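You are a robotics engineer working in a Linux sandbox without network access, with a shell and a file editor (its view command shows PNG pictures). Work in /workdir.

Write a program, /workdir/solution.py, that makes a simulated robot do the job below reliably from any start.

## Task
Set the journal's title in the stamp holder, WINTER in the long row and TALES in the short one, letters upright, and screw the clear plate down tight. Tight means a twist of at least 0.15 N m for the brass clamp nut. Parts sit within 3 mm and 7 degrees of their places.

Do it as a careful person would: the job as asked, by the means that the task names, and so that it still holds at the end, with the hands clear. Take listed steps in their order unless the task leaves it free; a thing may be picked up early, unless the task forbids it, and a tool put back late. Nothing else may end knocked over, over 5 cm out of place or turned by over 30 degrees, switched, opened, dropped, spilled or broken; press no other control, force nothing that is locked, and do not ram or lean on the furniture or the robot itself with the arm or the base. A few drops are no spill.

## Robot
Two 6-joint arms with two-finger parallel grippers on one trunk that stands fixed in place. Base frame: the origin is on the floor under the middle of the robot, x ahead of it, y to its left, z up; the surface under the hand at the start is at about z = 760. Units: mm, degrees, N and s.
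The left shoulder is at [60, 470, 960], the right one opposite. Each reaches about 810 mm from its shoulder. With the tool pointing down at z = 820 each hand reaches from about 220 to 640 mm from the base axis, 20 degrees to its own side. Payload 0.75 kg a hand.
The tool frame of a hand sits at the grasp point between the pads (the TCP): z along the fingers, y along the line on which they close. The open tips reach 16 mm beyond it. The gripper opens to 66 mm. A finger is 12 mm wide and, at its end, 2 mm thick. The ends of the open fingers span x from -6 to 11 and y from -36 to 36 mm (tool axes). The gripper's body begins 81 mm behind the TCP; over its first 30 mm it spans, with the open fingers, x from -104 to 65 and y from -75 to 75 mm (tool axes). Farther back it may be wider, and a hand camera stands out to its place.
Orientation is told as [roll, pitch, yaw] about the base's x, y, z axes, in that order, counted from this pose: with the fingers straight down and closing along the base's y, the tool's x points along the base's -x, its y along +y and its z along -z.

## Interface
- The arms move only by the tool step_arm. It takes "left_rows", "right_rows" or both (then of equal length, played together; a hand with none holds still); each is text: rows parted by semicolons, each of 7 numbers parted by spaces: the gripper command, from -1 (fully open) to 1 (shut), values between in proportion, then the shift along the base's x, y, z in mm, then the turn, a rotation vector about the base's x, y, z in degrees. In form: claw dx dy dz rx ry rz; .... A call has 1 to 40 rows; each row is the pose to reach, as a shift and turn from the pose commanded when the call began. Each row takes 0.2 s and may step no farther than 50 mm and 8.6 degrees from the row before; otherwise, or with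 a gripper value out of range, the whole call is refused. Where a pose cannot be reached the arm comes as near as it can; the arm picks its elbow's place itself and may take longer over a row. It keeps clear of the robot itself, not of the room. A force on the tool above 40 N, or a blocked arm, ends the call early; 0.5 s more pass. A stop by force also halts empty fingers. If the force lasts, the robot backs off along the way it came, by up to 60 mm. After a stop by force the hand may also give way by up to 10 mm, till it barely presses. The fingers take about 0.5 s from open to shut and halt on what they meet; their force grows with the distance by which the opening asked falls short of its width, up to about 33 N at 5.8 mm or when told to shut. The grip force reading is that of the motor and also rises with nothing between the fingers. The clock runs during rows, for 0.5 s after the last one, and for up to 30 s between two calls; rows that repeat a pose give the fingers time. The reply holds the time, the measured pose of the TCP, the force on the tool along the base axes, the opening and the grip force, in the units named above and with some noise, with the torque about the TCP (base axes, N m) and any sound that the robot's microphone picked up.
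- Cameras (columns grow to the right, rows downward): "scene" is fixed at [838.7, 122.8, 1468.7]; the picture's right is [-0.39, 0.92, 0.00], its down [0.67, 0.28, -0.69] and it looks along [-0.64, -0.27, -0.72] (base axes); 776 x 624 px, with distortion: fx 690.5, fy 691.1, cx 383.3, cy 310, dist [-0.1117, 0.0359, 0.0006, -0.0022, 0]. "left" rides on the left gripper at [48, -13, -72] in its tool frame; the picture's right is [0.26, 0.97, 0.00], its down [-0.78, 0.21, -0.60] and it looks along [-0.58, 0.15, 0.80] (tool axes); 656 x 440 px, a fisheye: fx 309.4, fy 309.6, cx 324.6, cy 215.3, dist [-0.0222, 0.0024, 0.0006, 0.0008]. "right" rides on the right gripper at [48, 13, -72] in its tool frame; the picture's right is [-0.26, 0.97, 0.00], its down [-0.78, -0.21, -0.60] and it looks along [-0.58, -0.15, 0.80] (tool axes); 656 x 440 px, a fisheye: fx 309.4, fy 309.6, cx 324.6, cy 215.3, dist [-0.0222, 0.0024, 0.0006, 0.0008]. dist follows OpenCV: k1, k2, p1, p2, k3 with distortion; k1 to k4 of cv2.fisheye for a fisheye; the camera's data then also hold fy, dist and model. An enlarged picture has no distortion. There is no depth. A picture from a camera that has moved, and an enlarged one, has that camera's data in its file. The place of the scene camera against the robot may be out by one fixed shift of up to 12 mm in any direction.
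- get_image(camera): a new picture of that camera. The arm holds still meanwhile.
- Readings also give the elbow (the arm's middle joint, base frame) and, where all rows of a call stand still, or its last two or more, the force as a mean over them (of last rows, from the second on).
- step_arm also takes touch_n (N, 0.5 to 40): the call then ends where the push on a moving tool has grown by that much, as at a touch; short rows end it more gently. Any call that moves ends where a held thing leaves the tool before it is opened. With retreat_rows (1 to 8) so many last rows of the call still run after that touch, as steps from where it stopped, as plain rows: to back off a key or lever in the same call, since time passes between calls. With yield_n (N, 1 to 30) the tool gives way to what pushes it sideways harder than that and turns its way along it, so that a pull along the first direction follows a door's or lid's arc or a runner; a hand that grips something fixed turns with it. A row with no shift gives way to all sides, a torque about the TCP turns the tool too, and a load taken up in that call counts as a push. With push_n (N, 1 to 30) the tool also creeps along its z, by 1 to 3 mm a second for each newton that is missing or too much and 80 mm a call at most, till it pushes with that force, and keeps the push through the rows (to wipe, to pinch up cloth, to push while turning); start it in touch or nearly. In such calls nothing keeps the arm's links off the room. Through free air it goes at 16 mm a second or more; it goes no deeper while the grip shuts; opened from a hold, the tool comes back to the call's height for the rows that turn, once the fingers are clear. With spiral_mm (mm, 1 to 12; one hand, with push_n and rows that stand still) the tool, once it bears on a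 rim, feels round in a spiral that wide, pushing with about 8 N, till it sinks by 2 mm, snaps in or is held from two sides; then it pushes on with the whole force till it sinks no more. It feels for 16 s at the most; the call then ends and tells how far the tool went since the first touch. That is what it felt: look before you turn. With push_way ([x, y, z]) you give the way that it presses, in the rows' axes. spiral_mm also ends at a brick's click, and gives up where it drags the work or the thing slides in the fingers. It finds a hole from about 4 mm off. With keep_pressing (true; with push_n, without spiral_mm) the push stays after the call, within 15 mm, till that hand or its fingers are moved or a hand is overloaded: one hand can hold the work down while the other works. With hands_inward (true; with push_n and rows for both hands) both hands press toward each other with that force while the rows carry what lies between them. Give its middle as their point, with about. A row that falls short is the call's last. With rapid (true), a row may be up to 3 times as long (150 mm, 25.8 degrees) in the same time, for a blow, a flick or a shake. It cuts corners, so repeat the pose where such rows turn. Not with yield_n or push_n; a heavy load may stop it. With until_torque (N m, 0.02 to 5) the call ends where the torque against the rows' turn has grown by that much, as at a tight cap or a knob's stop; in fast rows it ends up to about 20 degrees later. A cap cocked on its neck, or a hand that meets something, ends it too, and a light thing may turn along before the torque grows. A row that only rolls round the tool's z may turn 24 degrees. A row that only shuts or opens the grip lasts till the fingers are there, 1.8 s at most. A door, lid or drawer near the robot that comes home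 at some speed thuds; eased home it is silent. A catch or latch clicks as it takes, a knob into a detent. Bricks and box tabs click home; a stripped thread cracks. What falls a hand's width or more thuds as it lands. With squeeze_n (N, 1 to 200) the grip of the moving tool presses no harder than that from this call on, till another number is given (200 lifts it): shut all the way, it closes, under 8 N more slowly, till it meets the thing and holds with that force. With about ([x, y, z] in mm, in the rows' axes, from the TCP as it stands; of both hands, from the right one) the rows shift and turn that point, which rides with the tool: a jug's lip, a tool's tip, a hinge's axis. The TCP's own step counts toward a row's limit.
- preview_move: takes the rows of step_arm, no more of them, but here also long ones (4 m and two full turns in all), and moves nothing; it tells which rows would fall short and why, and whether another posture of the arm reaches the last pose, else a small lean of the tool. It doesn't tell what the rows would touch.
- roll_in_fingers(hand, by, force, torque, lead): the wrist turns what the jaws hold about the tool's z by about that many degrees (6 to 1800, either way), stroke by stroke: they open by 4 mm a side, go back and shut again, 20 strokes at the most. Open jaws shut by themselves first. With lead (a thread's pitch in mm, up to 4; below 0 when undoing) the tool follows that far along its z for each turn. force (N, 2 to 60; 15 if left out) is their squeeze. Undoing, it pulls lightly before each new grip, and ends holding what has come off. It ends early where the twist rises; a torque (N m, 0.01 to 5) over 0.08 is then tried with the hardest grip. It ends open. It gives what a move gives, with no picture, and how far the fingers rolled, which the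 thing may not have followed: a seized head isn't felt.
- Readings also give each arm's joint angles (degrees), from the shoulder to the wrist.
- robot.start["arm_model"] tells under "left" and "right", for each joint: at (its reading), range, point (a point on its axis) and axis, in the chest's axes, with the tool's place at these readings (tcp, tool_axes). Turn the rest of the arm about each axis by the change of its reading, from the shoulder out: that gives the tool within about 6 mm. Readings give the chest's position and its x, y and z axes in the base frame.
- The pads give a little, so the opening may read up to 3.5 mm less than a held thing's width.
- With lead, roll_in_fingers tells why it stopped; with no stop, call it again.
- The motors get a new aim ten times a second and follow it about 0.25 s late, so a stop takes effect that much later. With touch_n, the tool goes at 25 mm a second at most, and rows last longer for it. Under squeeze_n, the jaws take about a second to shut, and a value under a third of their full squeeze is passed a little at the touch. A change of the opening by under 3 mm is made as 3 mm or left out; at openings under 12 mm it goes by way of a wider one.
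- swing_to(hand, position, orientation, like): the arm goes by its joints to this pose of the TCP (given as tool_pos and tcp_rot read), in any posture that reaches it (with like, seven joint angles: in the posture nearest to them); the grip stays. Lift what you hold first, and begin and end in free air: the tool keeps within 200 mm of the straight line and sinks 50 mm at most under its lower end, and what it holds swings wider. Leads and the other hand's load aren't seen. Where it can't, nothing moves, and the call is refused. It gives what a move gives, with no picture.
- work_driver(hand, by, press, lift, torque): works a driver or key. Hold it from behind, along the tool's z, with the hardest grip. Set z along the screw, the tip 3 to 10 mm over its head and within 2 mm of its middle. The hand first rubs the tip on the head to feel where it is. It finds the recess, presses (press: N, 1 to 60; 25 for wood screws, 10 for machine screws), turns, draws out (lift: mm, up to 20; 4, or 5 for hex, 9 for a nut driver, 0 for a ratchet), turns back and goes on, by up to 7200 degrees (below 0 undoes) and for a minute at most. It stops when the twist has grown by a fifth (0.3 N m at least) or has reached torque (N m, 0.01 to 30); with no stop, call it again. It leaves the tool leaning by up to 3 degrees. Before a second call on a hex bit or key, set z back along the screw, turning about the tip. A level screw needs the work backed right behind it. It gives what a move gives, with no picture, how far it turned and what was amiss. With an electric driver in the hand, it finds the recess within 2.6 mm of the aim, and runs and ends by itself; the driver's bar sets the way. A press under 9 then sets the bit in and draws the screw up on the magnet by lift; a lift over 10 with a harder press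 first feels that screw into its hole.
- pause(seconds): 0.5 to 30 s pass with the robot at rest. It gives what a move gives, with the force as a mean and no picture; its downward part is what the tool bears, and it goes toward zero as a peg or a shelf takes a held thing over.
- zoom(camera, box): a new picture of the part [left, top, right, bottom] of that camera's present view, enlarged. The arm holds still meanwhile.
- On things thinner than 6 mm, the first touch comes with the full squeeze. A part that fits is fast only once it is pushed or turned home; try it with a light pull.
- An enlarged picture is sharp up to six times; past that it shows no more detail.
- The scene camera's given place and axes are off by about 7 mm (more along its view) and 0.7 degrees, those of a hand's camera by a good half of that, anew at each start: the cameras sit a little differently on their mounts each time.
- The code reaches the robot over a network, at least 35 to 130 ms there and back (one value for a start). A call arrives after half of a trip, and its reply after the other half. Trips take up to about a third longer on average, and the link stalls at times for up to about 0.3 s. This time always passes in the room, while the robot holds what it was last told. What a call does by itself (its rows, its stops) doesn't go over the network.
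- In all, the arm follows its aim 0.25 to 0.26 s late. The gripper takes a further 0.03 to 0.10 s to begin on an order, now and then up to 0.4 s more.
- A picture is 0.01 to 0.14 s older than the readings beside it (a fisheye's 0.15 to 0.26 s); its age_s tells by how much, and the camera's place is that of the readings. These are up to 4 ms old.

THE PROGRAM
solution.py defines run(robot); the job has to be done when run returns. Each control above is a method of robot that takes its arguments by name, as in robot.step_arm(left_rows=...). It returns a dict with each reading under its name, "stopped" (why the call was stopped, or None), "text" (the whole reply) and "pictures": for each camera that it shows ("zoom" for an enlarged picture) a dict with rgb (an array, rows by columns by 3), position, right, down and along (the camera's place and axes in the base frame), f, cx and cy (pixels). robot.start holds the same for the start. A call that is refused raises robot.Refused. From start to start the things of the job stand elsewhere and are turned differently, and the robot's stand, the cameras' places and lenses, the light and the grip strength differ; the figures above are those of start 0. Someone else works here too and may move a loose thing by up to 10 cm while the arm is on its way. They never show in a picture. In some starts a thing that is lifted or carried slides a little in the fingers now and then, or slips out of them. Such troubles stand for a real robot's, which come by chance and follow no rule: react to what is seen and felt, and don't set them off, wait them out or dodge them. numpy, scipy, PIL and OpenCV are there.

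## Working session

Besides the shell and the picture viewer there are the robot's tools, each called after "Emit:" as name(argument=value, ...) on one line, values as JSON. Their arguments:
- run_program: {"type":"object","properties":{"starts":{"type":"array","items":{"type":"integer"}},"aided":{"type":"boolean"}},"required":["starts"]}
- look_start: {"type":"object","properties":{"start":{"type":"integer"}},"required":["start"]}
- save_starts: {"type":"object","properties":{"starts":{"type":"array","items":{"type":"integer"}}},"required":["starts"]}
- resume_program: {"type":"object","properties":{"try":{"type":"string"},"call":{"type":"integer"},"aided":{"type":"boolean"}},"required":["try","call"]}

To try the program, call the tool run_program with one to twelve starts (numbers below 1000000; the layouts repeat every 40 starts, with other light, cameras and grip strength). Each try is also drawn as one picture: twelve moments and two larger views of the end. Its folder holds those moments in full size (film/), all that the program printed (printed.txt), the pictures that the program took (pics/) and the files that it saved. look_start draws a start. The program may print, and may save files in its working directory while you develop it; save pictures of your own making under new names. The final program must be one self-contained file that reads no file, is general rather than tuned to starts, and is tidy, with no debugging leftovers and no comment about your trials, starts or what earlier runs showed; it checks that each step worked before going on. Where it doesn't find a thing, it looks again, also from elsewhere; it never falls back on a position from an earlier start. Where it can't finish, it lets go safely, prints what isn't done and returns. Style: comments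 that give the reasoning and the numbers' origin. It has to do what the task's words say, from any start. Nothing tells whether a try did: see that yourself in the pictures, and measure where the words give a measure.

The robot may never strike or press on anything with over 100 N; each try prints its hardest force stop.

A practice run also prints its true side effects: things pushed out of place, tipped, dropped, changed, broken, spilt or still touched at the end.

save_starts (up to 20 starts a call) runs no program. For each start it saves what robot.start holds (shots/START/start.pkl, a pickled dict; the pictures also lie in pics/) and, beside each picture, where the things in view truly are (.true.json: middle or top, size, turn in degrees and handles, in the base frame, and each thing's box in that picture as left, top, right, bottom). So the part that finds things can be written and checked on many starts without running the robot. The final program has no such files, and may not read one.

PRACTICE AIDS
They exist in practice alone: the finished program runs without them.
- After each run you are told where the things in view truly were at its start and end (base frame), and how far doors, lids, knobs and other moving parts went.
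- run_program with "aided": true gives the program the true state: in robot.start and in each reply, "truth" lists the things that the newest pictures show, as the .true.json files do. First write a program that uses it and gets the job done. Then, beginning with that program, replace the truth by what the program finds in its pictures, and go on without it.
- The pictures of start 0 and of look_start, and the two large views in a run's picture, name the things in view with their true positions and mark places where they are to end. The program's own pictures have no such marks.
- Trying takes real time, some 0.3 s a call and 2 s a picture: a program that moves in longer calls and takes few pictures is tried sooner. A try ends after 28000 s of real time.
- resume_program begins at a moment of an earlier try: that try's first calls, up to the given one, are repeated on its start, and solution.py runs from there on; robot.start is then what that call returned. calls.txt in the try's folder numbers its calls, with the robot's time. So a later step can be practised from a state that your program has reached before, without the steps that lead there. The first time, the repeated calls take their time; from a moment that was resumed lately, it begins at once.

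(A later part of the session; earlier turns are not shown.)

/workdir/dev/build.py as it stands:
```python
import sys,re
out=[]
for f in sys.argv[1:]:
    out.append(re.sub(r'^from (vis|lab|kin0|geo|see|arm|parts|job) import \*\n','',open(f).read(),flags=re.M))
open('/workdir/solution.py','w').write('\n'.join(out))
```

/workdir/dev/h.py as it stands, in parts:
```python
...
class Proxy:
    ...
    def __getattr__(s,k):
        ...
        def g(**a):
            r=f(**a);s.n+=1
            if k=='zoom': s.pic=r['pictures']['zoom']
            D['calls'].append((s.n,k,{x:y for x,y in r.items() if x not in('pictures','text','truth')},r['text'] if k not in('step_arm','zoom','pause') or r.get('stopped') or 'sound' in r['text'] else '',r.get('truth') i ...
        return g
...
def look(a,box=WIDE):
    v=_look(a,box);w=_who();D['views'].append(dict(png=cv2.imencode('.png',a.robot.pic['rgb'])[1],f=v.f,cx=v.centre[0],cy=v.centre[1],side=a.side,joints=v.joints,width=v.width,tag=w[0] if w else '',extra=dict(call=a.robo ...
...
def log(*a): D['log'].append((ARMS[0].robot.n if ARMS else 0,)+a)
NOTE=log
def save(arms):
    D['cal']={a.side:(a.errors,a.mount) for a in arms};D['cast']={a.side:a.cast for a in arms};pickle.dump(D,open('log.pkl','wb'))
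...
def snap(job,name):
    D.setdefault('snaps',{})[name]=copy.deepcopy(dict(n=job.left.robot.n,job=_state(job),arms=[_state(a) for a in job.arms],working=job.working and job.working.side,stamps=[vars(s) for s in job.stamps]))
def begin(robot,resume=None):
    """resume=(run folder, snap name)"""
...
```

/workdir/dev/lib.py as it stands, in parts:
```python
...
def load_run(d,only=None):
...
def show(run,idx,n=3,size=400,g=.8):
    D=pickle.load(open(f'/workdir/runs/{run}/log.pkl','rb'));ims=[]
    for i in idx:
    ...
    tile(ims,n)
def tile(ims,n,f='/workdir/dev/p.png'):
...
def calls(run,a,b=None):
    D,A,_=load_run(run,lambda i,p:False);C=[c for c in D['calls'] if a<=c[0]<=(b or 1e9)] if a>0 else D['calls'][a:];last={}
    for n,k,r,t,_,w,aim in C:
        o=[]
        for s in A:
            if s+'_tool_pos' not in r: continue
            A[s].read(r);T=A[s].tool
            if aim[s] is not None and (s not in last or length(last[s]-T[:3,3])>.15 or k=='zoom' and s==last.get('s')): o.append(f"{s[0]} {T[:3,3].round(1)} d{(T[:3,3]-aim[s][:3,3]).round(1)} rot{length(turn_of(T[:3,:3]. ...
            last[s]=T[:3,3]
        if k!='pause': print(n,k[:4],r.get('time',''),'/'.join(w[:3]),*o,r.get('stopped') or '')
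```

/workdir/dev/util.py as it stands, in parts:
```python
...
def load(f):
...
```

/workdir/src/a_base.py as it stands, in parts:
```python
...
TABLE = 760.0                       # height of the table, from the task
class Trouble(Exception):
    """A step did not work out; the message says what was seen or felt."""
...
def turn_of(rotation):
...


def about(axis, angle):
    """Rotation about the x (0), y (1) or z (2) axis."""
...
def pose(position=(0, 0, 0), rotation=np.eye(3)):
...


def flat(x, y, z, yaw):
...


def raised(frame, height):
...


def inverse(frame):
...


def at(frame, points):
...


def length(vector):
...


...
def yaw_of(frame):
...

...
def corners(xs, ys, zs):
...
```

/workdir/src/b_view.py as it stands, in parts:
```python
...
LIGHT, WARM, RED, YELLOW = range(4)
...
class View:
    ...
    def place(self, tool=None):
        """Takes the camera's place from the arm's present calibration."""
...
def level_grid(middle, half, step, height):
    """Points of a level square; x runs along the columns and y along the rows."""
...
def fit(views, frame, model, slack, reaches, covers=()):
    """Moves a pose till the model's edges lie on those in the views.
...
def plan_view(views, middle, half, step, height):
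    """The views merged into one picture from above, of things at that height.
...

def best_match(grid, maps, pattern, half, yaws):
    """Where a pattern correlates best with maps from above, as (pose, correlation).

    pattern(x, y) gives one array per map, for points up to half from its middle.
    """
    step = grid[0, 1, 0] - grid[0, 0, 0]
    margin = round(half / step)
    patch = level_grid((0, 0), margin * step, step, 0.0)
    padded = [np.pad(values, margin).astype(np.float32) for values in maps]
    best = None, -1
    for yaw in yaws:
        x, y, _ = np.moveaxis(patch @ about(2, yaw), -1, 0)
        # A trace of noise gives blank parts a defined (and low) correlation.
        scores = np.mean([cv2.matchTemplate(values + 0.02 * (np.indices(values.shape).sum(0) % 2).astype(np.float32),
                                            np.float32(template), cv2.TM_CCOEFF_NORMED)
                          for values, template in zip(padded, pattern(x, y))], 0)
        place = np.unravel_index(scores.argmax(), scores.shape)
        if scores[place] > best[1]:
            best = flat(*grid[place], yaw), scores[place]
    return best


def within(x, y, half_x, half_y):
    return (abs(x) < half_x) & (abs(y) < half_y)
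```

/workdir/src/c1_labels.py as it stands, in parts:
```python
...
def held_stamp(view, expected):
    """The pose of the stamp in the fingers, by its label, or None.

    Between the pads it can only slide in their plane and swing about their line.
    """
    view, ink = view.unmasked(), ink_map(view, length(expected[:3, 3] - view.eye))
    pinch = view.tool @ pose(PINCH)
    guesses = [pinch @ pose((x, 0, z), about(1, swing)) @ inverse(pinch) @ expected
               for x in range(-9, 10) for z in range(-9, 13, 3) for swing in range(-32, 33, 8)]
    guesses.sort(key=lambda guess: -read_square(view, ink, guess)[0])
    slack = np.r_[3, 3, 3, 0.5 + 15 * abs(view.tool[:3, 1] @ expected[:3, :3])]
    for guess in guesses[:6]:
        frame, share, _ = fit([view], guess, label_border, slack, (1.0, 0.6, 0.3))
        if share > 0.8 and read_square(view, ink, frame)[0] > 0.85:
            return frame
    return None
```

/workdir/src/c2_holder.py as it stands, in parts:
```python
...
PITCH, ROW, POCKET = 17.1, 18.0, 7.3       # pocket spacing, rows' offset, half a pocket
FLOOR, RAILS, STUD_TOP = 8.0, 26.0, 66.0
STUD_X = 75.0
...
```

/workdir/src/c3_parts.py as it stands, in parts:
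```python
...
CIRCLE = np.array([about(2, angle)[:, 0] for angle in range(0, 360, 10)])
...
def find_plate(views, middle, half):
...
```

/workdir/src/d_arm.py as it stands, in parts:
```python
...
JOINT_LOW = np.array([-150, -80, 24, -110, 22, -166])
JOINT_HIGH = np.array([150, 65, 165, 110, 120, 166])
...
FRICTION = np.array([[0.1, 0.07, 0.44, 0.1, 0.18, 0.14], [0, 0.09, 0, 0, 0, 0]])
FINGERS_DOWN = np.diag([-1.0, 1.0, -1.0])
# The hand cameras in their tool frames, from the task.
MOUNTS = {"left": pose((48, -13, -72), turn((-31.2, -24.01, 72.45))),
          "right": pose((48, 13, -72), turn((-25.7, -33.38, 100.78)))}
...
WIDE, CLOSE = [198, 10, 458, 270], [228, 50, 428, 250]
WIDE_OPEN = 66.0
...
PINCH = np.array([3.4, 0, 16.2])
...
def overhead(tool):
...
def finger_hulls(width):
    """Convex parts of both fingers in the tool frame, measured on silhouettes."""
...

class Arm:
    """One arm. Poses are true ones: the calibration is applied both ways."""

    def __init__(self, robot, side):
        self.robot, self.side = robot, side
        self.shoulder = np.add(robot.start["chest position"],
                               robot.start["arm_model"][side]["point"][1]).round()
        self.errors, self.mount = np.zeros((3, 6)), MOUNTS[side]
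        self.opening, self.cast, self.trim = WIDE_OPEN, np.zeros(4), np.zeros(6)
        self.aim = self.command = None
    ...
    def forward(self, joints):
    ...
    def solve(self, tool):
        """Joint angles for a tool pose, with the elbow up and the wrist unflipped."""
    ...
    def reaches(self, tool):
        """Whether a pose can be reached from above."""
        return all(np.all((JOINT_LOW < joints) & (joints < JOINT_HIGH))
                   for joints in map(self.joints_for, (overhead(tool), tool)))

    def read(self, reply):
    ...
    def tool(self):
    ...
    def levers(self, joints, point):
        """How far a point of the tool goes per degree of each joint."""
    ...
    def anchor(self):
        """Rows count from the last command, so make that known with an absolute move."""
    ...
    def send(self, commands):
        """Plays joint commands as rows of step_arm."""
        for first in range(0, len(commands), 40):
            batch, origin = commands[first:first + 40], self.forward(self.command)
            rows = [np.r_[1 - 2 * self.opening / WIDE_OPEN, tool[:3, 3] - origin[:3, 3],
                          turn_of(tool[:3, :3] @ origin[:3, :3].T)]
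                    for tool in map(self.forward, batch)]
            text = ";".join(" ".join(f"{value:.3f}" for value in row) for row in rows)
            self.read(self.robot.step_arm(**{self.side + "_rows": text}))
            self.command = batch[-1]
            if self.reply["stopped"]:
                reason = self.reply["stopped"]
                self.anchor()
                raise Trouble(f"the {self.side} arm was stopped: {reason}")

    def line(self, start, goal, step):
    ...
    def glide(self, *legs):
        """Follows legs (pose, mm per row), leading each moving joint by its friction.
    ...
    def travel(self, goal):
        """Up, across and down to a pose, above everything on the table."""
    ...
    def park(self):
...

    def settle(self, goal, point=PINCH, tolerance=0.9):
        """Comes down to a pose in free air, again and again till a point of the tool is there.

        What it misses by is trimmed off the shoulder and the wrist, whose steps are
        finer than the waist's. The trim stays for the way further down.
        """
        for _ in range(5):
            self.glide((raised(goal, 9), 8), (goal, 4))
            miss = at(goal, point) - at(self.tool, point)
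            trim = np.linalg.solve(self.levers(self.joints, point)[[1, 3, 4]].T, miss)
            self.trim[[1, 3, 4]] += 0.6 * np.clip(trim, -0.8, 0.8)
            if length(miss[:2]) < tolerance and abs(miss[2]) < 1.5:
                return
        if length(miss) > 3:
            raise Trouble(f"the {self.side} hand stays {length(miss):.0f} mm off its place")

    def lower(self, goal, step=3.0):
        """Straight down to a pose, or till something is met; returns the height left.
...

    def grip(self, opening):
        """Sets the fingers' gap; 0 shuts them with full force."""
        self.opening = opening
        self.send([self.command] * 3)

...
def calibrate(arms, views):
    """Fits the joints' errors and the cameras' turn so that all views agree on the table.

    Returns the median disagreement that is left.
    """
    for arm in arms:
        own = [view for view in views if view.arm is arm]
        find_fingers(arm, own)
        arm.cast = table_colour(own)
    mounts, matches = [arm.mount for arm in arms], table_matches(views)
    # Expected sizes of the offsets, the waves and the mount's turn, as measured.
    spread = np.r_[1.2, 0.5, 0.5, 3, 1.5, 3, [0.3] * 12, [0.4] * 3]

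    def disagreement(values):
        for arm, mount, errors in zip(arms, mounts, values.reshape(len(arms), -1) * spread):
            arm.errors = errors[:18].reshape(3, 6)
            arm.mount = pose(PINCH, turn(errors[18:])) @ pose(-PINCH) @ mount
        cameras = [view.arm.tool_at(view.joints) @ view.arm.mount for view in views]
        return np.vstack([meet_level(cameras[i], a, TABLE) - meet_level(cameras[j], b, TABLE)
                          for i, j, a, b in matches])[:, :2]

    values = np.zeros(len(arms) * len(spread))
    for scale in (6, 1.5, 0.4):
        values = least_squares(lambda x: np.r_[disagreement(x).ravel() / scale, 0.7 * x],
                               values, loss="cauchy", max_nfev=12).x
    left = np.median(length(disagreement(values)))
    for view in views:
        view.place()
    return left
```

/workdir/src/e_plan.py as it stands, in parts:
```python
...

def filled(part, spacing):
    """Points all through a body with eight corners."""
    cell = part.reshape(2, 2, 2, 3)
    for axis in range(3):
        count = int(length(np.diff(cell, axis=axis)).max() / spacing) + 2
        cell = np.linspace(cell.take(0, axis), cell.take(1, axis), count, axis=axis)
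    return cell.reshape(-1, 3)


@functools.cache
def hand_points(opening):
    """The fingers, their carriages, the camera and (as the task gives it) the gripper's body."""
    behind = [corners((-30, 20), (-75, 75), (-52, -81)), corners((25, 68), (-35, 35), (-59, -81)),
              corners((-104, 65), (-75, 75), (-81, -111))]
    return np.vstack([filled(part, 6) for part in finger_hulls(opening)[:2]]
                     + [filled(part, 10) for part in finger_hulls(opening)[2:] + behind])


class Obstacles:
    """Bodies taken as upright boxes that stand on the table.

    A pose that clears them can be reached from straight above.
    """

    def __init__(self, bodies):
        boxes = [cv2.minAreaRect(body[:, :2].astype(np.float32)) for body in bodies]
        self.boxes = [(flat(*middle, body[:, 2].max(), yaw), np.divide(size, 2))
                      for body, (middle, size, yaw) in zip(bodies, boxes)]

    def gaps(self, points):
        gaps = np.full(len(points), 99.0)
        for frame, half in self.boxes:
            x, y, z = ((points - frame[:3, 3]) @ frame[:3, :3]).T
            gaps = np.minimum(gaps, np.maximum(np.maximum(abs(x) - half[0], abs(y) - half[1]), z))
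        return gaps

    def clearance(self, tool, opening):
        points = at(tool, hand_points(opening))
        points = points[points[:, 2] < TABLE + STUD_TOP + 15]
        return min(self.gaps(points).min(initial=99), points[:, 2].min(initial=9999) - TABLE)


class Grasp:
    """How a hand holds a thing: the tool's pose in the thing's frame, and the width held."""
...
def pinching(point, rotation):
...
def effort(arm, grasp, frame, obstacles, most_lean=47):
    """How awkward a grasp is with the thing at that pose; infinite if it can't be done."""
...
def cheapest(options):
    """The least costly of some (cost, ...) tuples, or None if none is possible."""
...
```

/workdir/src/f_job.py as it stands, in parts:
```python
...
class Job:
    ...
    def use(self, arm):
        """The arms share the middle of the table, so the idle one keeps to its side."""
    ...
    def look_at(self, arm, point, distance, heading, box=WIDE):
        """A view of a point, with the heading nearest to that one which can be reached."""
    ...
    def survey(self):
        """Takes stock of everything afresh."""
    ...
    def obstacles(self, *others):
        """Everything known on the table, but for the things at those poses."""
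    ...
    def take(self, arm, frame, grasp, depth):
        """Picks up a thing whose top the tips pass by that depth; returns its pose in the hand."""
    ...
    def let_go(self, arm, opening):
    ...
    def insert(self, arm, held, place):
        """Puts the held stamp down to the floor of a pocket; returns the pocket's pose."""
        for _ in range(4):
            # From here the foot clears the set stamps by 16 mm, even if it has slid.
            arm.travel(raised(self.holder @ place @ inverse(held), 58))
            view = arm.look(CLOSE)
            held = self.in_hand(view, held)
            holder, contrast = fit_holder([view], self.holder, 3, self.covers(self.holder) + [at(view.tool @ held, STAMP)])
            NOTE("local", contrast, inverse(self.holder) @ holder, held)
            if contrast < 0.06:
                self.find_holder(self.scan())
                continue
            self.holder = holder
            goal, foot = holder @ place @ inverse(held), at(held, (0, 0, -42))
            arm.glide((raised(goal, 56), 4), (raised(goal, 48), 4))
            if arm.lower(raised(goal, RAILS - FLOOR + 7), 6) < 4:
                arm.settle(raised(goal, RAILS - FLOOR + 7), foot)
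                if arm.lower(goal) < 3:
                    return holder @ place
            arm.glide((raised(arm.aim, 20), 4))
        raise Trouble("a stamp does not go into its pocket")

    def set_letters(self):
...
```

View /workdir/dev/p.png

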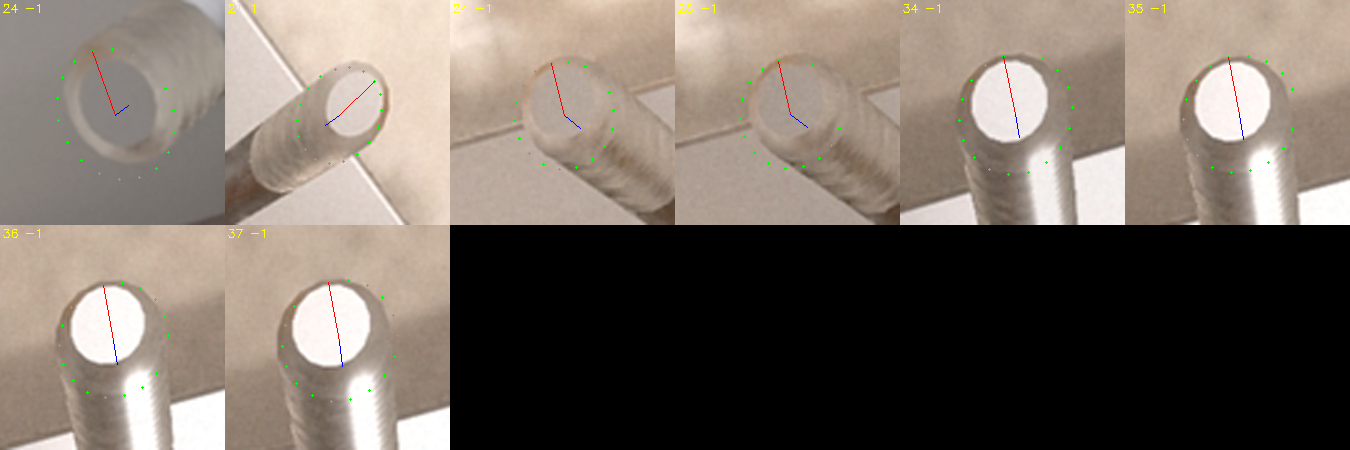

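```bash
cd /workdir
python3 - <<'EOF'
import re
def sub(f,a,b):
    s=open(f).read();assert s.count(a)==1,(f,a,s.count(a));open(f,'w').write(s.replace(a,b))
d='src/d_arm.py'
sub(d,'''    values = np.zeros(len(arms) * len(spread))
    for scale in (6, 1.5, 0.4):
        values = least_squares(lambda x: np.r_[disagreement(x).ravel() / scale, 0.7 * x],
                               values, loss="cauchy", max_nfev=12).x
''','''    def misfit(values, scale):
        # Wrong matches count for little, but the expected sizes count in full: they
        # alone tell an offset of the twist joint from a turn of the camera.
        misses = disagreement(values).ravel() / scale
        return np.r_[np.sign(misses) * np.sqrt(np.log1p(misses ** 2)), 0.7 * values]

    values = np.zeros(len(arms) * len(spread))
    for scale in (6, 1.5, 0.4):
        values = least_squares(misfit, values, args=(scale,), max_nfev=12).x
''')
sub(d,'''class Arm:
''','''def filled(part, spacing):
    """Points all through a body with eight corners."""
    cell = part.reshape(2, 2, 2, 3)
    for axis in range(3):
        count = int(length(np.diff(cell, axis=axis)).max() / spacing) + 2
        cell = np.linspace(cell.take(0, axis), cell.take(1, axis), count, axis=axis)
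    return cell.reshape(-1, 3)


@functools.cache
def hand_points(opening):
    """The fingers, their carriages, the camera and (as the task gives it) the gripper's body."""
    behind = [corners((-30, 20), (-75, 75), (-52, -81)), corners((25, 68), (-35, 35), (-59, -81)),
              corners((-104, 65), (-75, 75), (-81, -111))]
    return np.vstack([filled(part, 6) for part in finger_hulls(opening)[:2]]
                     + [filled(part, 10) for part in finger_hulls(opening)[2:] + behind])


def meets_stand(tool):
    """The arms stand on a slab; preview_move keeps the hand 180 mm ahead or 870 mm high."""
    x, _, z = at(tool, hand_points(WIDE_OPEN)).T
    return np.any((x < 185) & (z < 872))


class Arm:
''')
sub(d,'''        return all(np.all((JOINT_LOW < joints) & (joints < JOINT_HIGH))
                   for joints in map(self.joints_for, (overhead(tool), tool)))
''','''        return all(np.all((JOINT_LOW < joints) & (joints < JOINT_HIGH))
                   for joints in map(self.joints_for, (overhead(tool), tool))) and not meets_stand(tool)
''')
sub(d,'''            if self.reply["stopped"]:
                reason = self.reply["stopped"]
                self.anchor()
                raise Trouble(f"the {self.side} arm was stopped: {reason}")
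''','''            reason = self.reply["stopped"] or next((key for key in self.reply if "out of reach" in key), None)
            if reason:
                self.anchor()
                raise Trouble(f"the {self.side} arm did not get there: {reason}")
''')
sub(d,'''    def settle(self, goal, point=PINCH, tolerance=0.9):
        """Comes down to a pose in free air, again and again till a point of the tool is there.

        What it misses by is trimmed off the shoulder and the wrist, whose steps are
        finer than the waist's. The trim stays for the way further down.
        """
        for _ in range(5):
            self.glide((raised(goal, 9), 8), (goal, 4))
            miss = at(goal, point) - at(self.tool, point)
            trim = np.linalg.solve(self.levers(self.joints, point)[[1, 3, 4]].T, miss)
            self.trim[[1, 3, 4]] += 0.6 * np.clip(trim, -0.8, 0.8)
            if length(miss[:2]) < tolerance and abs(miss[2]) < 1.5:
                return
        if length(miss) > 3:
            raise Trouble(f"the {self.side} hand stays {length(miss):.0f} mm off its place")
''','''    def settle(self, goal, point=PINCH, tolerance=0.9, yaw_tolerance=1.0):
        """Comes down to a pose in free air, again and again till a point of the tool is there.

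        What it misses by is trimmed off the shoulder and the wrist, whose steps are
        finer than the waist's. The trim stays for the way further down.
        """
        for _ in range(6):
            self.glide((raised(goal, 9), 8), (goal, 4))
            miss = at(goal, point) - at(self.tool, point)
            yaw = turn_of(goal[:3, :3] @ self.tool[:3, :3].T)[2]
            yaws = [turn_of(self.forward(self.joints + step)[:3, :3] @ self.forward(self.joints)[:3, :3].T)[2]
                    for step in np.eye(6)]
            effects = np.c_[self.levers(self.joints, point), yaws][FINE_JOINTS]
            self.trim[FINE_JOINTS] += 0.6 * np.clip(np.linalg.solve(effects.T, np.r_[miss, yaw]), -0.8, 0.8)
            if length(miss[:2]) < tolerance and abs(miss[2]) < 1.5 and abs(yaw) < yaw_tolerance:
                return
        if length(miss) > 3:
            raise Trouble(f"the {self.side} hand stays {length(miss):.0f} mm off its place")
''')
sub(d,'''FINGERS_DOWN = np''','''FINE_JOINTS = [1, 3, 4, 5]
FINGERS_DOWN = np''')
sub(d,'''    def grip(self, opening):''','''    def stir(self, radius):
        """Bears down with some 5 N and goes round, so that a part caught on an edge slips in."""
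        middle = raised(self.aim, -3.5)
        self.glide(*[(pose(radius * side) @ middle, 4) for side in CIRCLE[np.arange(0, 60, 6) % 36]], (middle, 4))

    def grip(self, opening):''')
e='src/e_plan.py';s=open(e).read();i=s.index('def filled');j=s.index('class Obstacles');open(e,'w').write(s[:i]+s[j:])
sub('src/c1_labels.py','0.5 + 15 * abs','1.5 + 15 * abs')
sub('src/c2_holder.py','8.0, 26.0, 66.0','8.0, 26.0, 67.5')
f='src/f_job.py'
sub(f,'''                if arm.lower(goal) < 3:
                    return holder @ place
''','''                left = arm.lower(goal)
                # The rubber foot is narrower than the wood, which may catch on the rim.
                for radius in (1.5, 2.2, 3):
                    if 3 < left < RAILS - FLOOR - 2:
                        arm.stir(radius)
                        left = arm.lower(goal)
                        NOTE("stir", radius, left)
                if left <= 3:
                    return holder @ place
''')
EOF
cd dev; sed -i "s/{a_.side:a_.aim for a_ in ARMS}))/{a_.side:a_.aim for a_ in ARMS},{a_.side:(a_.trim.copy(),a_.command) for a_ in ARMS}))/; s/ or 'sound' in r\['text'\]/ or len(r)>20/" h.py; sed -i 's/for n,k,r,t,_,w,aim in C:/for n,k,r,t,_,w,aim,*_ in C:/' lib.py
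cat > t.py <<'EOF'
from lib import *
for run in ('013_start28','013_start4'):
    D,A,V=load_run(run,lambda i,p:p['tag']=='scan');arms=list(A.values())
    for a in arms: a.errors=np.zeros((3,6));a.mount=MOUNTS[a.side]
    for v in V: v.place()
    t=time.time();print(calibrate(arms,V),time.time()-t,len(V),[(s,A[s].errors[0].round(1),turn_of(A[s].mount[:3,:3]@MOUNTS[s][:3,:3].T).round(1)) for s in A])
D,A,V=load_run('013_start4',lambda i,p:p['tag']=='scan');ims=[]
grid,maps,seen=plan_view(V,(400,-350),300,1.,TABLE+19)
ims=[cv2.cvtColor(np.uint8(np.clip(x,0,255)),cv2.COLOR_GRAY2BGR) for x in(maps[0]*150+200,maps[1]*300+80)];tile(ims,2)
p=pickle.load(open('/workdir/runs/013_start4/log.pkl','rb'))
def pattern(x, y):
    plate, rim = within(x, y, 89, 26), within(x, y, 95, 33) & ~within(x, y, 91, 28)
    return [rim / rim.sum() - plate / plate.sum()]
grid,maps,seen=plan_view(V,(400,-350),300,2.,TABLE+19);print(best_match(grid, [maps[WARM]], pattern, 100, range(0, 180, 3)))
EOF
python3 t.py
```

```text
0.21890204090346294 6.609391212463379 20 [('left', array([-2. ,  1.2, -1.3,  7.1,  0.4, -0.3]), array([-0.1, -0.6,  0.9])), ('right', array([ 0.3,  0.2, -0.2,  0.1, -2. ,  2.7]), array([0.2, 0.1, 0.3]))]
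0.19998492316011457 6.29398250579834 20 [('left', array([-0.6,  0.5, -0.9,  0.6, -2. , -2.8]), array([ 0.2,  0. , -0.1])), ('right', array([ 0.4,  0.3,  0. , -1.3, -1.8, -1.6]), array([ 0.3,  0.3, -0.6]))]
(array([[   0.,   -1.,    0.,  676.],
       [   1.,    0.,    0., -290.],
       [   0.,    0.,    1.,  779.],
       [   0.,    0.,    0.,    1.]]), np.float32(0.37984732))
```

View /workdir/dev/p.png

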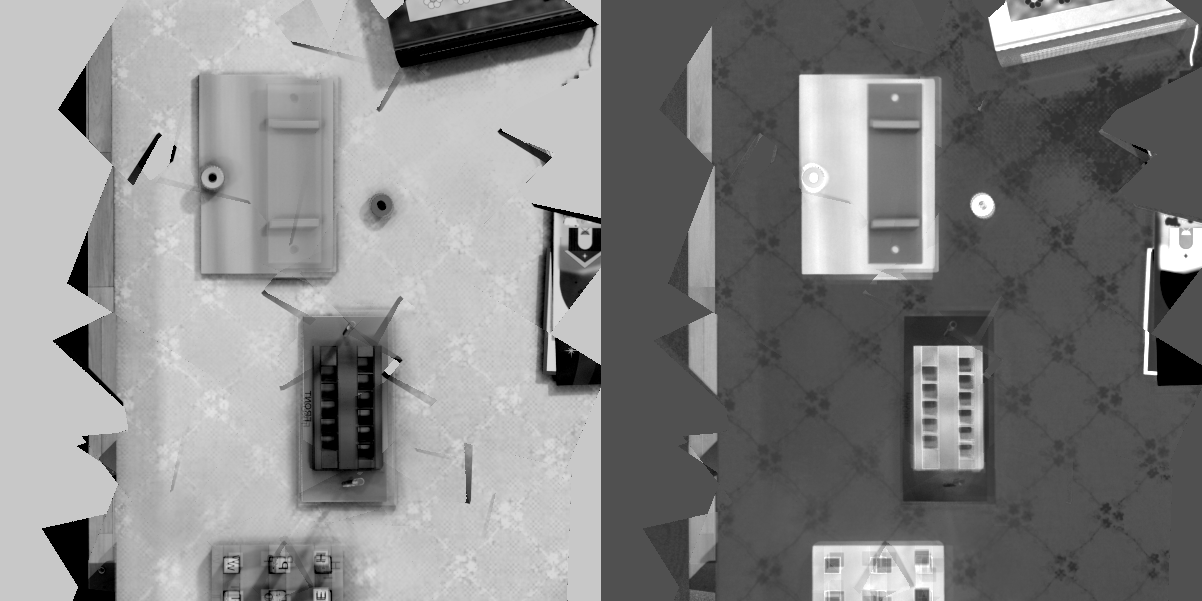

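```bash
cd /workdir; cat > dev/ed.py <<'EOF'
import os
os.chdir('/workdir')
def sub(f,a,b):
    f=[x for x in __import__('glob').glob(f'src/{f}*.py')][0] if '/' not in f else f
    s=open(f).read();assert s.count(a)==1,(f,a,s.count(a));open(f,'w').write(s.replace(a,b))
def between(f,a,b,new):
    """replace from a up to (not including) b; b=None: to the end"""
    f=[x for x in __import__('glob').glob(f'src/{f}*.py')][0] if '/' not in f else f
    s=open(f).read();assert s.count(a)==1,(f,a,s.count(a));i=s.index(a);j=len(s) if b is None else s.index(b,i+1);open(f,'w').write(s[:i]+new+s[j:])
EOF
cd dev; python3 - <<'EOF'
from ed import *
between('b_','def best_match','def within','''def best_match(grid, maps, pattern, half, yaws, method=cv2.TM_CCOEFF_NORMED):
    """Where a pattern correlates best with maps from above, as (pose, correlation).

    pattern(x, y) gives one array per map, for points up to half from its middle.
    """
    step = grid[0, 1, 0] - grid[0, 0, 0]
    margin = round(half / step)
    patch = level_grid((0, 0), margin * step, step, 0.0)
    padded = [np.pad(values, margin) for values in maps]
    # A faint chequer gives blank parts a defined (and low) correlation.
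    padded = [np.float32(values + 0.02 * (np.indices(values.shape).sum(0) % 2)) for values in padded]
    best = None, -1
    for yaw in yaws:
        x, y, _ = np.moveaxis(patch @ about(2, yaw), -1, 0)
        scores = np.mean([cv2.matchTemplate(values, np.float32(template), method)
                          for values, template in zip(padded, pattern(x, y))], 0)
        place = np.unravel_index(scores.argmax(), scores.shape)
        if scores[place] > best[1]:
            best = flat(*grid[place], yaw), scores[place]
    return best


''')
sub('c3','best_match(grid, [maps[WARM]], pattern, 100, range(0, 180, 3))','best_match(grid, [np.clip(maps[WARM], 0, 0.4)], pattern, 100, range(0, 180, 3), cv2.TM_CCORR)')
EOF
cat > t.py <<'EOF'
from lib import *
for run in ('013_start28','013_start4','013_start0'):
    D,A,V=load_run(run,lambda i,p:p['tag']=='scan');P=find_plate(V,(400,-350),300);print(P[:3,3],yaw_of(P))
EOF
python3 t.py
cat > e7.py <<'EOF'
def plate_try(job):
    a=job.use(job.right);a.opening=66;P=job.plate
    V=[v for x in(-60,60) for h in(-90,90) for v in job.look_at(a,at(P,(x,0,0)),150,h)]
    P,sh,n=fit(V,P,plate_edges,(4,4,4,.1,.1,3),(3,1.5,.7));log('plate',P,sh,n);job.plate=P
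    for N in job.nuts:
        job.look_at(a,N[:3,3],130,0,CLOSE)
    goal=job.holder@pose((0,0,FLOOR+48))
    G=[Grasp(pinching((0,0,-7),about(2,s)@about(1,l)),54) for s in(0,180) for l in(0,15,-15)]
    o=job.obstacles(job.plate);o2=Obstacles([])
    c,g,P,goal=cheapest((effort(a,g,P@flat(0,0,0,t),o)+effort(a,g,goal,o2),g,P@flat(0,0,0,t),goal) for g in G for t in(0,180));log('grasp',c,g.tool,P,goal)
    a.travel(raised(P@g.tool,45));a.look();snap(job,'plate')
    held=job.take(a,P,g,7);log('held',held);a.look();a.travel(overhead(a.aim));a.look()
    T=goal@inverse(held);a.travel(raised(T,45));a.look();a.settle(raised(T,25),held[:3,3],.7,.3);a.look();snap(job,'over')
    left=a.lower(T);log('left',left);a.look()
    for r in(2,3):
        if left>3: a.stir(r);left=a.lower(T);log('left',left);a.look()
    job.let_go(a,66);a.look();snap(job,'plated')
    for x in(-75,75):
        for h in(0,-90): job.look_at(a,at(goal,(x,0,0)),130,h,CLOSE)
    a.park();snap(job,'end')
def run(robot):
    job=begin(robot)
    try:
        for a in job.arms: a.anchor();a.park()
        job.survey();snap(job,'survey');print('survey',job.left.reply['time'],''.join(s.letter or '_' for s in job.stamps),len(job.nuts),job.rack is not None,job.plate is not None)
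        job.set_letters();snap(job,'letters');print('letters',job.left.robot.n)
        plate_try(job)
    except Exception: print(job.left.robot.n,traceback.format_exc()[-300:])
    save(job.arms)
EOF
python3 build.py ../src/*.py h.py e7.py; python3 t_plan.py 0 28
```

```text
[ 479.21 -364.84  781.83] 90.40019358167508
[ 393.73 -476.98  781.39] 90.07711146101315
[ 406.34 -354.81  781.63] 94.05953576582458
0 18 3s W0 N30 T15 E15 T0 IL0(244,0) I0 RL0(244,0) R0 AL0(244,0) A0 EL0(308,-32) E0 SL0(244,0) S0 _L0e(286,-66) _45(308,-32) L0
28 19 3s W15 T30 T15 IL0(340,0) I15 NL15(340,0) N15 EL0(340,0) E0 RL0(340,0) R0 AL0(340,0) A0 LL0(340,0) L0 EL30(340,0) E0 SL0(340,0) S0
```

Emit:
run_program(starts=[4,0,28,3])

```text
start 4: the program ran to its end; ended at 437 s after 235 calls; force stops 0; side effects: none; picture: runs/015_start4/film.png
truly, at the start (base frame, mm): letter a stamp middle [416.0, 53.0, 787.0], turned -90.0 degrees; letter e stamp middle [500.0, -23.0, 781.0], turned 79.0 degrees; letter e stamp middle [416.0, -49.0, 787.0], turned -90.0 degrees; letter i stamp middle [446.0, 48.0, 781.0], turned -18.0 degrees; letter l stamp middle [370.0, 19.0, 787.0], turned -90.0 degrees; letter n stamp middle [370.0, -15.0, 787.0], turned -90.0 degrees; letter r stamp middle [324.0, 53.0, 787.0], turned -90.0 degrees; letter s stamp middle [324.0, 19.0, 787.0], turned -90.0 degrees; letter t stamp middle [324.0, -15.0, 787.0], turned -90.0 degrees; letter t stamp middle [324.0, -49.0, 787.0], turned -90.0 degrees; letter w stamp middle [324.0, -83.0, 787.0], turned -90.0 degrees; clear clamp plate middle [388.0, -475.0, 779.0], turned -90.0 degrees; brass clamp nut middle [476.0, -443.0, 767.0], turned 152.0 degrees; brass clamp nut middle [306.0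, -471.0, 775.0], turned -111.0 degrees; letter d stamp middle [416.0, 19.0, 787.0], turned -90.0 degrees; letter o stamp middle [370.0, -49.0, 787.0], turned -90.0 degrees
truly, at the end (base frame, mm): letter a stamp middle [416.0, 53.0, 787.0], turned -90.0 degrees; letter e stamp middle [458.0, -266.0, 789.0], turned -90.0 degrees; letter e stamp middle [416.0, -49.0, 787.0], turned -90.0 degrees; letter i stamp middle [446.0, 48.0, 781.0], turned -18.0 degrees; letter l stamp middle [370.0, 19.0, 787.0], turned -90.0 degrees; letter n stamp middle [458.0, -232.0, 789.0], turned -89.0 degrees; letter r stamp middle [324.0, 53.0, 787.0], turned -90.0 degrees; letter s stamp middle [324.0, 19.0, 787.0], turned -90.0 degrees; letter t stamp middle [324.0, -15.0, 787.0], turned -90.0 degrees; letter t stamp middle [458.0, -249.0, 789.0], turned -90.0 degrees; letter w stamp middle [458.0, -197.0, 789.0], turned -91.0 degrees; clear clamp plate middle [388.0, -475.0, 779.0], turned -90.0 degrees; brass clamp nut middle [476.0, -443.0, 767.0], turned 152.0 degrees; brass clamp nut middle [306.0, -471.0, 775.0], turned -111.0 degrees; letter stand middle [370.0, -15.0, 768.0], turned -90.0 degrees; letter d stamp middle [416.0, 19.0, 787.0], turned -90.0 degrees
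truly, parts that move: journal cover turns from 0 (shut) to 192 (open) degrees: -0 at the start, -0 to -0 on the way, -0 at the end; front leaf of the bethlehem card turns from 0 (shut) to 180 (open) degrees: -0 at the start, -0 to -0 on the way, -0 at the end
survey 89.2 HPOTTSRIANDLWEE 2 True True
235    ~~~^^^^^^^^^^^^^^^^^^^^^^^^^^
  File "solution.py", line 1320, in move_stamp
    held = self.take(arm, stamp.frame, grasp, 13)
  File "solution.py", line 1254, in take
    raise Trouble("the fingers met something on their way down")
<run_path>.Trouble: the fingers met something on their way down

start 0: the program ran to its end; ended at 282 s after 127 calls; force stops 0; side effects: none; picture: runs/015_start0/film.png
truly, at the start (base frame, mm): letter a stamp middle [446.0, 147.0, 781.0], turned -137.0 degrees; letter e stamp middle [487.0, 72.0, 781.0], turned 144.0 degrees; letter e stamp middle [416.0, 51.0, 787.0], turned -90.0 degrees; letter i stamp middle [370.0, 153.0, 787.0], turned -90.0 degrees; letter l stamp middle [448.0, 89.0, 767.0], turned 92.0 degrees; letter n stamp middle [370.0, 119.0, 787.0], turned -85.0 degrees; letter r stamp middle [324.0, 153.0, 787.0], turned -90.0 degrees; letter s stamp middle [324.0, 119.0, 787.0], turned -90.0 degrees; letter t stamp middle [324.0, 85.0, 787.0], turned -90.0 degrees; letter t stamp middle [324.0, 51.0, 787.0], turned -90.0 degrees; letter w stamp middle [324.0, 17.0, 787.0], turned -90.0 degrees; clear clamp plate middle [406.0, -358.0, 779.0], turned -86.0 degrees; brass clamp nut middle [325.0, -346.0, 775.0], turned -117.0 degrees; brass clamp nut middle [338.0, -418.0, 775.0], turned -139.0 degrees; letter p stamp middle [370.0, 17.0, 787.0], turned -90.0 degrees; stamp holder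 middle [440.0, -140.0, 793.0], turned -90.0 degrees
truly, at the end (base frame, mm): letter a stamp middle [446.0, 147.0, 781.0], turned -137.0 degrees; letter e stamp middle [487.0, 72.0, 781.0], turned 144.0 degrees; letter e stamp middle [416.0, 51.0, 787.0], turned -90.0 degrees; letter i stamp middle [370.0, 153.0, 787.0], turned -90.0 degrees; letter l stamp middle [448.0, 89.0, 767.0], turned 92.0 degrees; letter n stamp middle [370.0, 119.0, 787.0], turned -85.0 degrees; letter r stamp middle [324.0, 153.0, 787.0], turned -90.0 degrees; letter s stamp middle [324.0, 119.0, 787.0], turned -90.0 degrees; letter t stamp middle [324.0, 85.0, 787.0], turned -90.0 degrees; letter t stamp middle [324.0, 51.0, 787.0], turned -90.0 degrees; letter w stamp middle [458.0, -97.0, 789.0], turned -90.0 degrees; clear clamp plate middle [406.0, -358.0, 779.0], turned -86.0 degrees; brass clamp nut middle [325.0, -346.0, 775.0], turned -117.0 degrees; brass clamp nut middle [338.0, -418.0, 775.0], turned -139.0 degrees; letter d stamp middle [416.0, 119.0, 787.0], turned -90.0 degrees; letter stand middle [370.0, 85.0, 768.0], turned -90.0 degrees
truly, parts that move: journal cover turns from 0 (shut) to 192 (open) degrees: -0 at the start, -0 to -0 on the way, -0 at the end; front leaf of the bethlehem card turns from 0 (shut) to 180 (open) degrees: -0 at the start, -0 to -0 on the way, -0 at the end
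survey 92.9 WTSNRDIAEPHETO_ 2 True True
127    ~~~^^^^^^^^^^^^^^^^^^^^^^^^^^
  File "solution.py", line 1320, in move_stamp
    held = self.take(arm, stamp.frame, grasp, 13)
  File "solution.py", line 1254, in take
    raise Trouble("the fingers met something on their way down")
<run_path>.Trouble: the fingers met something on their way down

start 28: the program ran to its end; ended at 1339 s after 739 calls; force stops 0; side effects: letter l1 is still touched; picture: runs/015_start28/film.png
truly, at the start (base frame, mm): letter a stamp middle [516.0, 153.0, 787.0], turned -90.0 degrees; letter e stamp middle [547.0, 152.0, 781.0], turned 3.0 degrees; letter e stamp middle [594.0, 59.0, 781.0], turned -58.0 degrees; letter i stamp middle [470.0, 153.0, 787.0], turned -90.0 degrees; letter l stamp middle [470.0, 119.0, 787.0], turned -90.0 degrees; letter n stamp middle [556.0, 65.0, 781.0], turned 66.0 degrees; letter r stamp middle [424.0, 153.0, 787.0], turned -90.0 degrees; letter s stamp middle [424.0, 119.0, 787.0], turned -90.0 degrees; letter t stamp middle [424.0, 85.0, 787.0], turned -90.0 degrees; letter t stamp middle [424.0, 51.0, 787.0], turned -90.0 degrees; letter w stamp middle [424.0, 17.0, 787.0], turned -90.0 degrees; clear clamp plate middle [472.0, -368.0, 779.0], turned -90.0 degrees; brass clamp nut middle [404.0, -451.0, 775.0], turned 137.0 degrees; brass clamp nut middle [547.0, -408.0, 767.0], turned 116.0 degrees; letter o stamp middle [470.0, 51.0, 787.0], turned -90.0 degrees; letter stand middle [470.0, 85.0, 768.0], turned -90.0 degrees
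truly, at the end (base frame, mm): letter a stamp middle [522.0, -123.0, 789.0], turned -90.0 degrees; letter e stamp middle [558.0, -166.0, 789.0], turned -90.0 degrees; letter e stamp middle [594.0, 59.0, 781.0], turned -58.0 degrees; letter i stamp middle [558.0, -114.0, 789.0], turned -90.0 degrees; letter l stamp middle [523.0, -146.0, 827.0], turned -90.0 degrees; letter n stamp middle [558.0, -131.0, 789.0], turned -90.0 degrees; letter r stamp middle [558.0, -183.0, 789.0], turned -90.0 degrees; letter s stamp middle [425.0, 119.0, 787.0], turned -90.0 degrees; letter t stamp middle [558.0, -149.0, 789.0], turned -90.0 degrees; letter t stamp middle [522.0, -106.0, 789.0], turned -90.0 degrees; letter w stamp middle [558.0, -97.0, 789.0], turned -89.0 degrees; clear clamp plate middle [472.0, -368.0, 779.0], turned -90.0 degrees; brass clamp nut middle [404.0, -451.0, 775.0], turned 137.0 degrees; brass clamp nut middle [547.0, -408.0, 767.0], turned 116.0 degrees; stamp holder middle [540.0, -140.0, 793.0], turned -90.0 degrees; letter h stamp middle [516.0, 17.0, 787.0], turned -90.0 degrees
truly, parts that move: journal cover turns from 0 (shut) to 192 (open) degrees: -0 at the start, -0 to -0 on the way, -0 at the end
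survey 91.4 SEADIRLTWPTOENH 2 True True
739     ~~~^^^^^^^^^^^^^^^^^^^^^^^^^^
  File "solution.py", line 1323, in move_stamp
    goal = self.insert(arm, held, inverse(self.holder) @ goal)
  File "solution.py", line 1374, in insert
    raise Trouble("a stamp does not go into its pocket")
<run_path>.Trouble: a stamp does not go into its pocket

start 3: the program ran to its end; ended at 408 s after 200 calls; force stops 0; side effects: none; picture: runs/015_start3/film.png
truly, at the start (base frame, mm): letter a stamp middle [416.0, 53.0, 787.0], turned -90.0 degrees; letter e stamp middle [416.0, -15.0, 787.0], turned -90.0 degrees; letter e stamp middle [467.0, 56.0, 767.0], turned -72.0 degrees; letter i stamp middle [370.0, 53.0, 787.0], turned -90.0 degrees; letter l stamp middle [457.0, -39.0, 781.0], turned 142.0 degrees; letter n stamp middle [498.0, -48.0, 781.0], turned 28.0 degrees; letter r stamp middle [324.0, 53.0, 787.0], turned -90.0 degrees; letter s stamp middle [324.0, 19.0, 787.0], turned -90.0 degrees; letter t stamp middle [446.0, 3.0, 781.0], turned 20.0 degrees; letter t stamp middle [324.0, -49.0, 787.0], turned -90.0 degrees; letter w stamp middle [264.0, -38.0, 767.0], turned -144.0 degrees; clear clamp plate middle [380.0, -477.0, 779.0], turned -93.0 degrees; brass clamp nut middle [315.0, -439.0, 775.0], turned -93.0 degrees; brass clamp nut middle [475.0, -519.0, 767.0], turned 1.0 degrees; letter d stamp middle [416.0, 19.0, 787.0], turned -90.0 degrees; letter o stamp middle [370.0, -49.0, 787.0], turned -90.0 degrees
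truly, at the end (base frame, mm): letter a stamp middle [416.0, 53.0, 787.0], turned -90.0 degrees; letter e stamp middle [416.0, -15.0, 787.0], turned -90.0 degrees; letter e stamp middle [467.0, 56.0, 767.0], turned -72.0 degrees; letter i stamp middle [458.0, -215.0, 789.0], turned -90.0 degrees; letter l stamp middle [457.0, -39.0, 781.0], turned 142.0 degrees; letter n stamp middle [458.0, -232.0, 789.0], turned -90.0 degrees; letter r stamp middle [324.0, 53.0, 787.0], turned -90.0 degrees; letter s stamp middle [324.0, 19.0, 787.0], turned -90.0 degrees; letter t stamp middle [446.0, 3.0, 781.0], turned 20.0 degrees; letter t stamp middle [458.0, -249.0, 789.0], turned -90.0 degrees; letter w stamp middle [264.0, -38.0, 767.0], turned -144.0 degrees; clear clamp plate middle [380.0, -477.0, 779.0], turned -93.0 degrees; brass clamp nut middle [315.0, -439.0, 775.0], turned -93.0 degrees; brass clamp nut middle [475.0, -519.0, 767.0], turned 1.0 degrees; letter d stamp middle [416.0, 19.0, 787.0], turned -90.0 degrees; letter o stamp middle [370.0, -49.0, 787.0], turned -90.0 degrees
truly, parts that move: journal cover turns from 0 (shut) to 192 (open) degrees: -0 at the start, -0 to -0 on the way, -0 at the end; front leaf of the bethlehem card turns from 0 (shut) to 180 (open) degrees: -0 at the start, -0 to -0 on the way, -0 at the end
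survey 91.7 POTSAHNLEDIRT__ 2 True True
200    ~~~^^^^^^^^^^^^^^^^^^^^^^^^^^
  File "solution.py", line 1320, in move_stamp
    held = self.take(arm, stamp.frame, grasp, 13)
  File "solution.py", line 1254, in take
    raise Trouble("the fingers met something on their way down")
<run_path>.Trouble: the fingers met something on their way down
```

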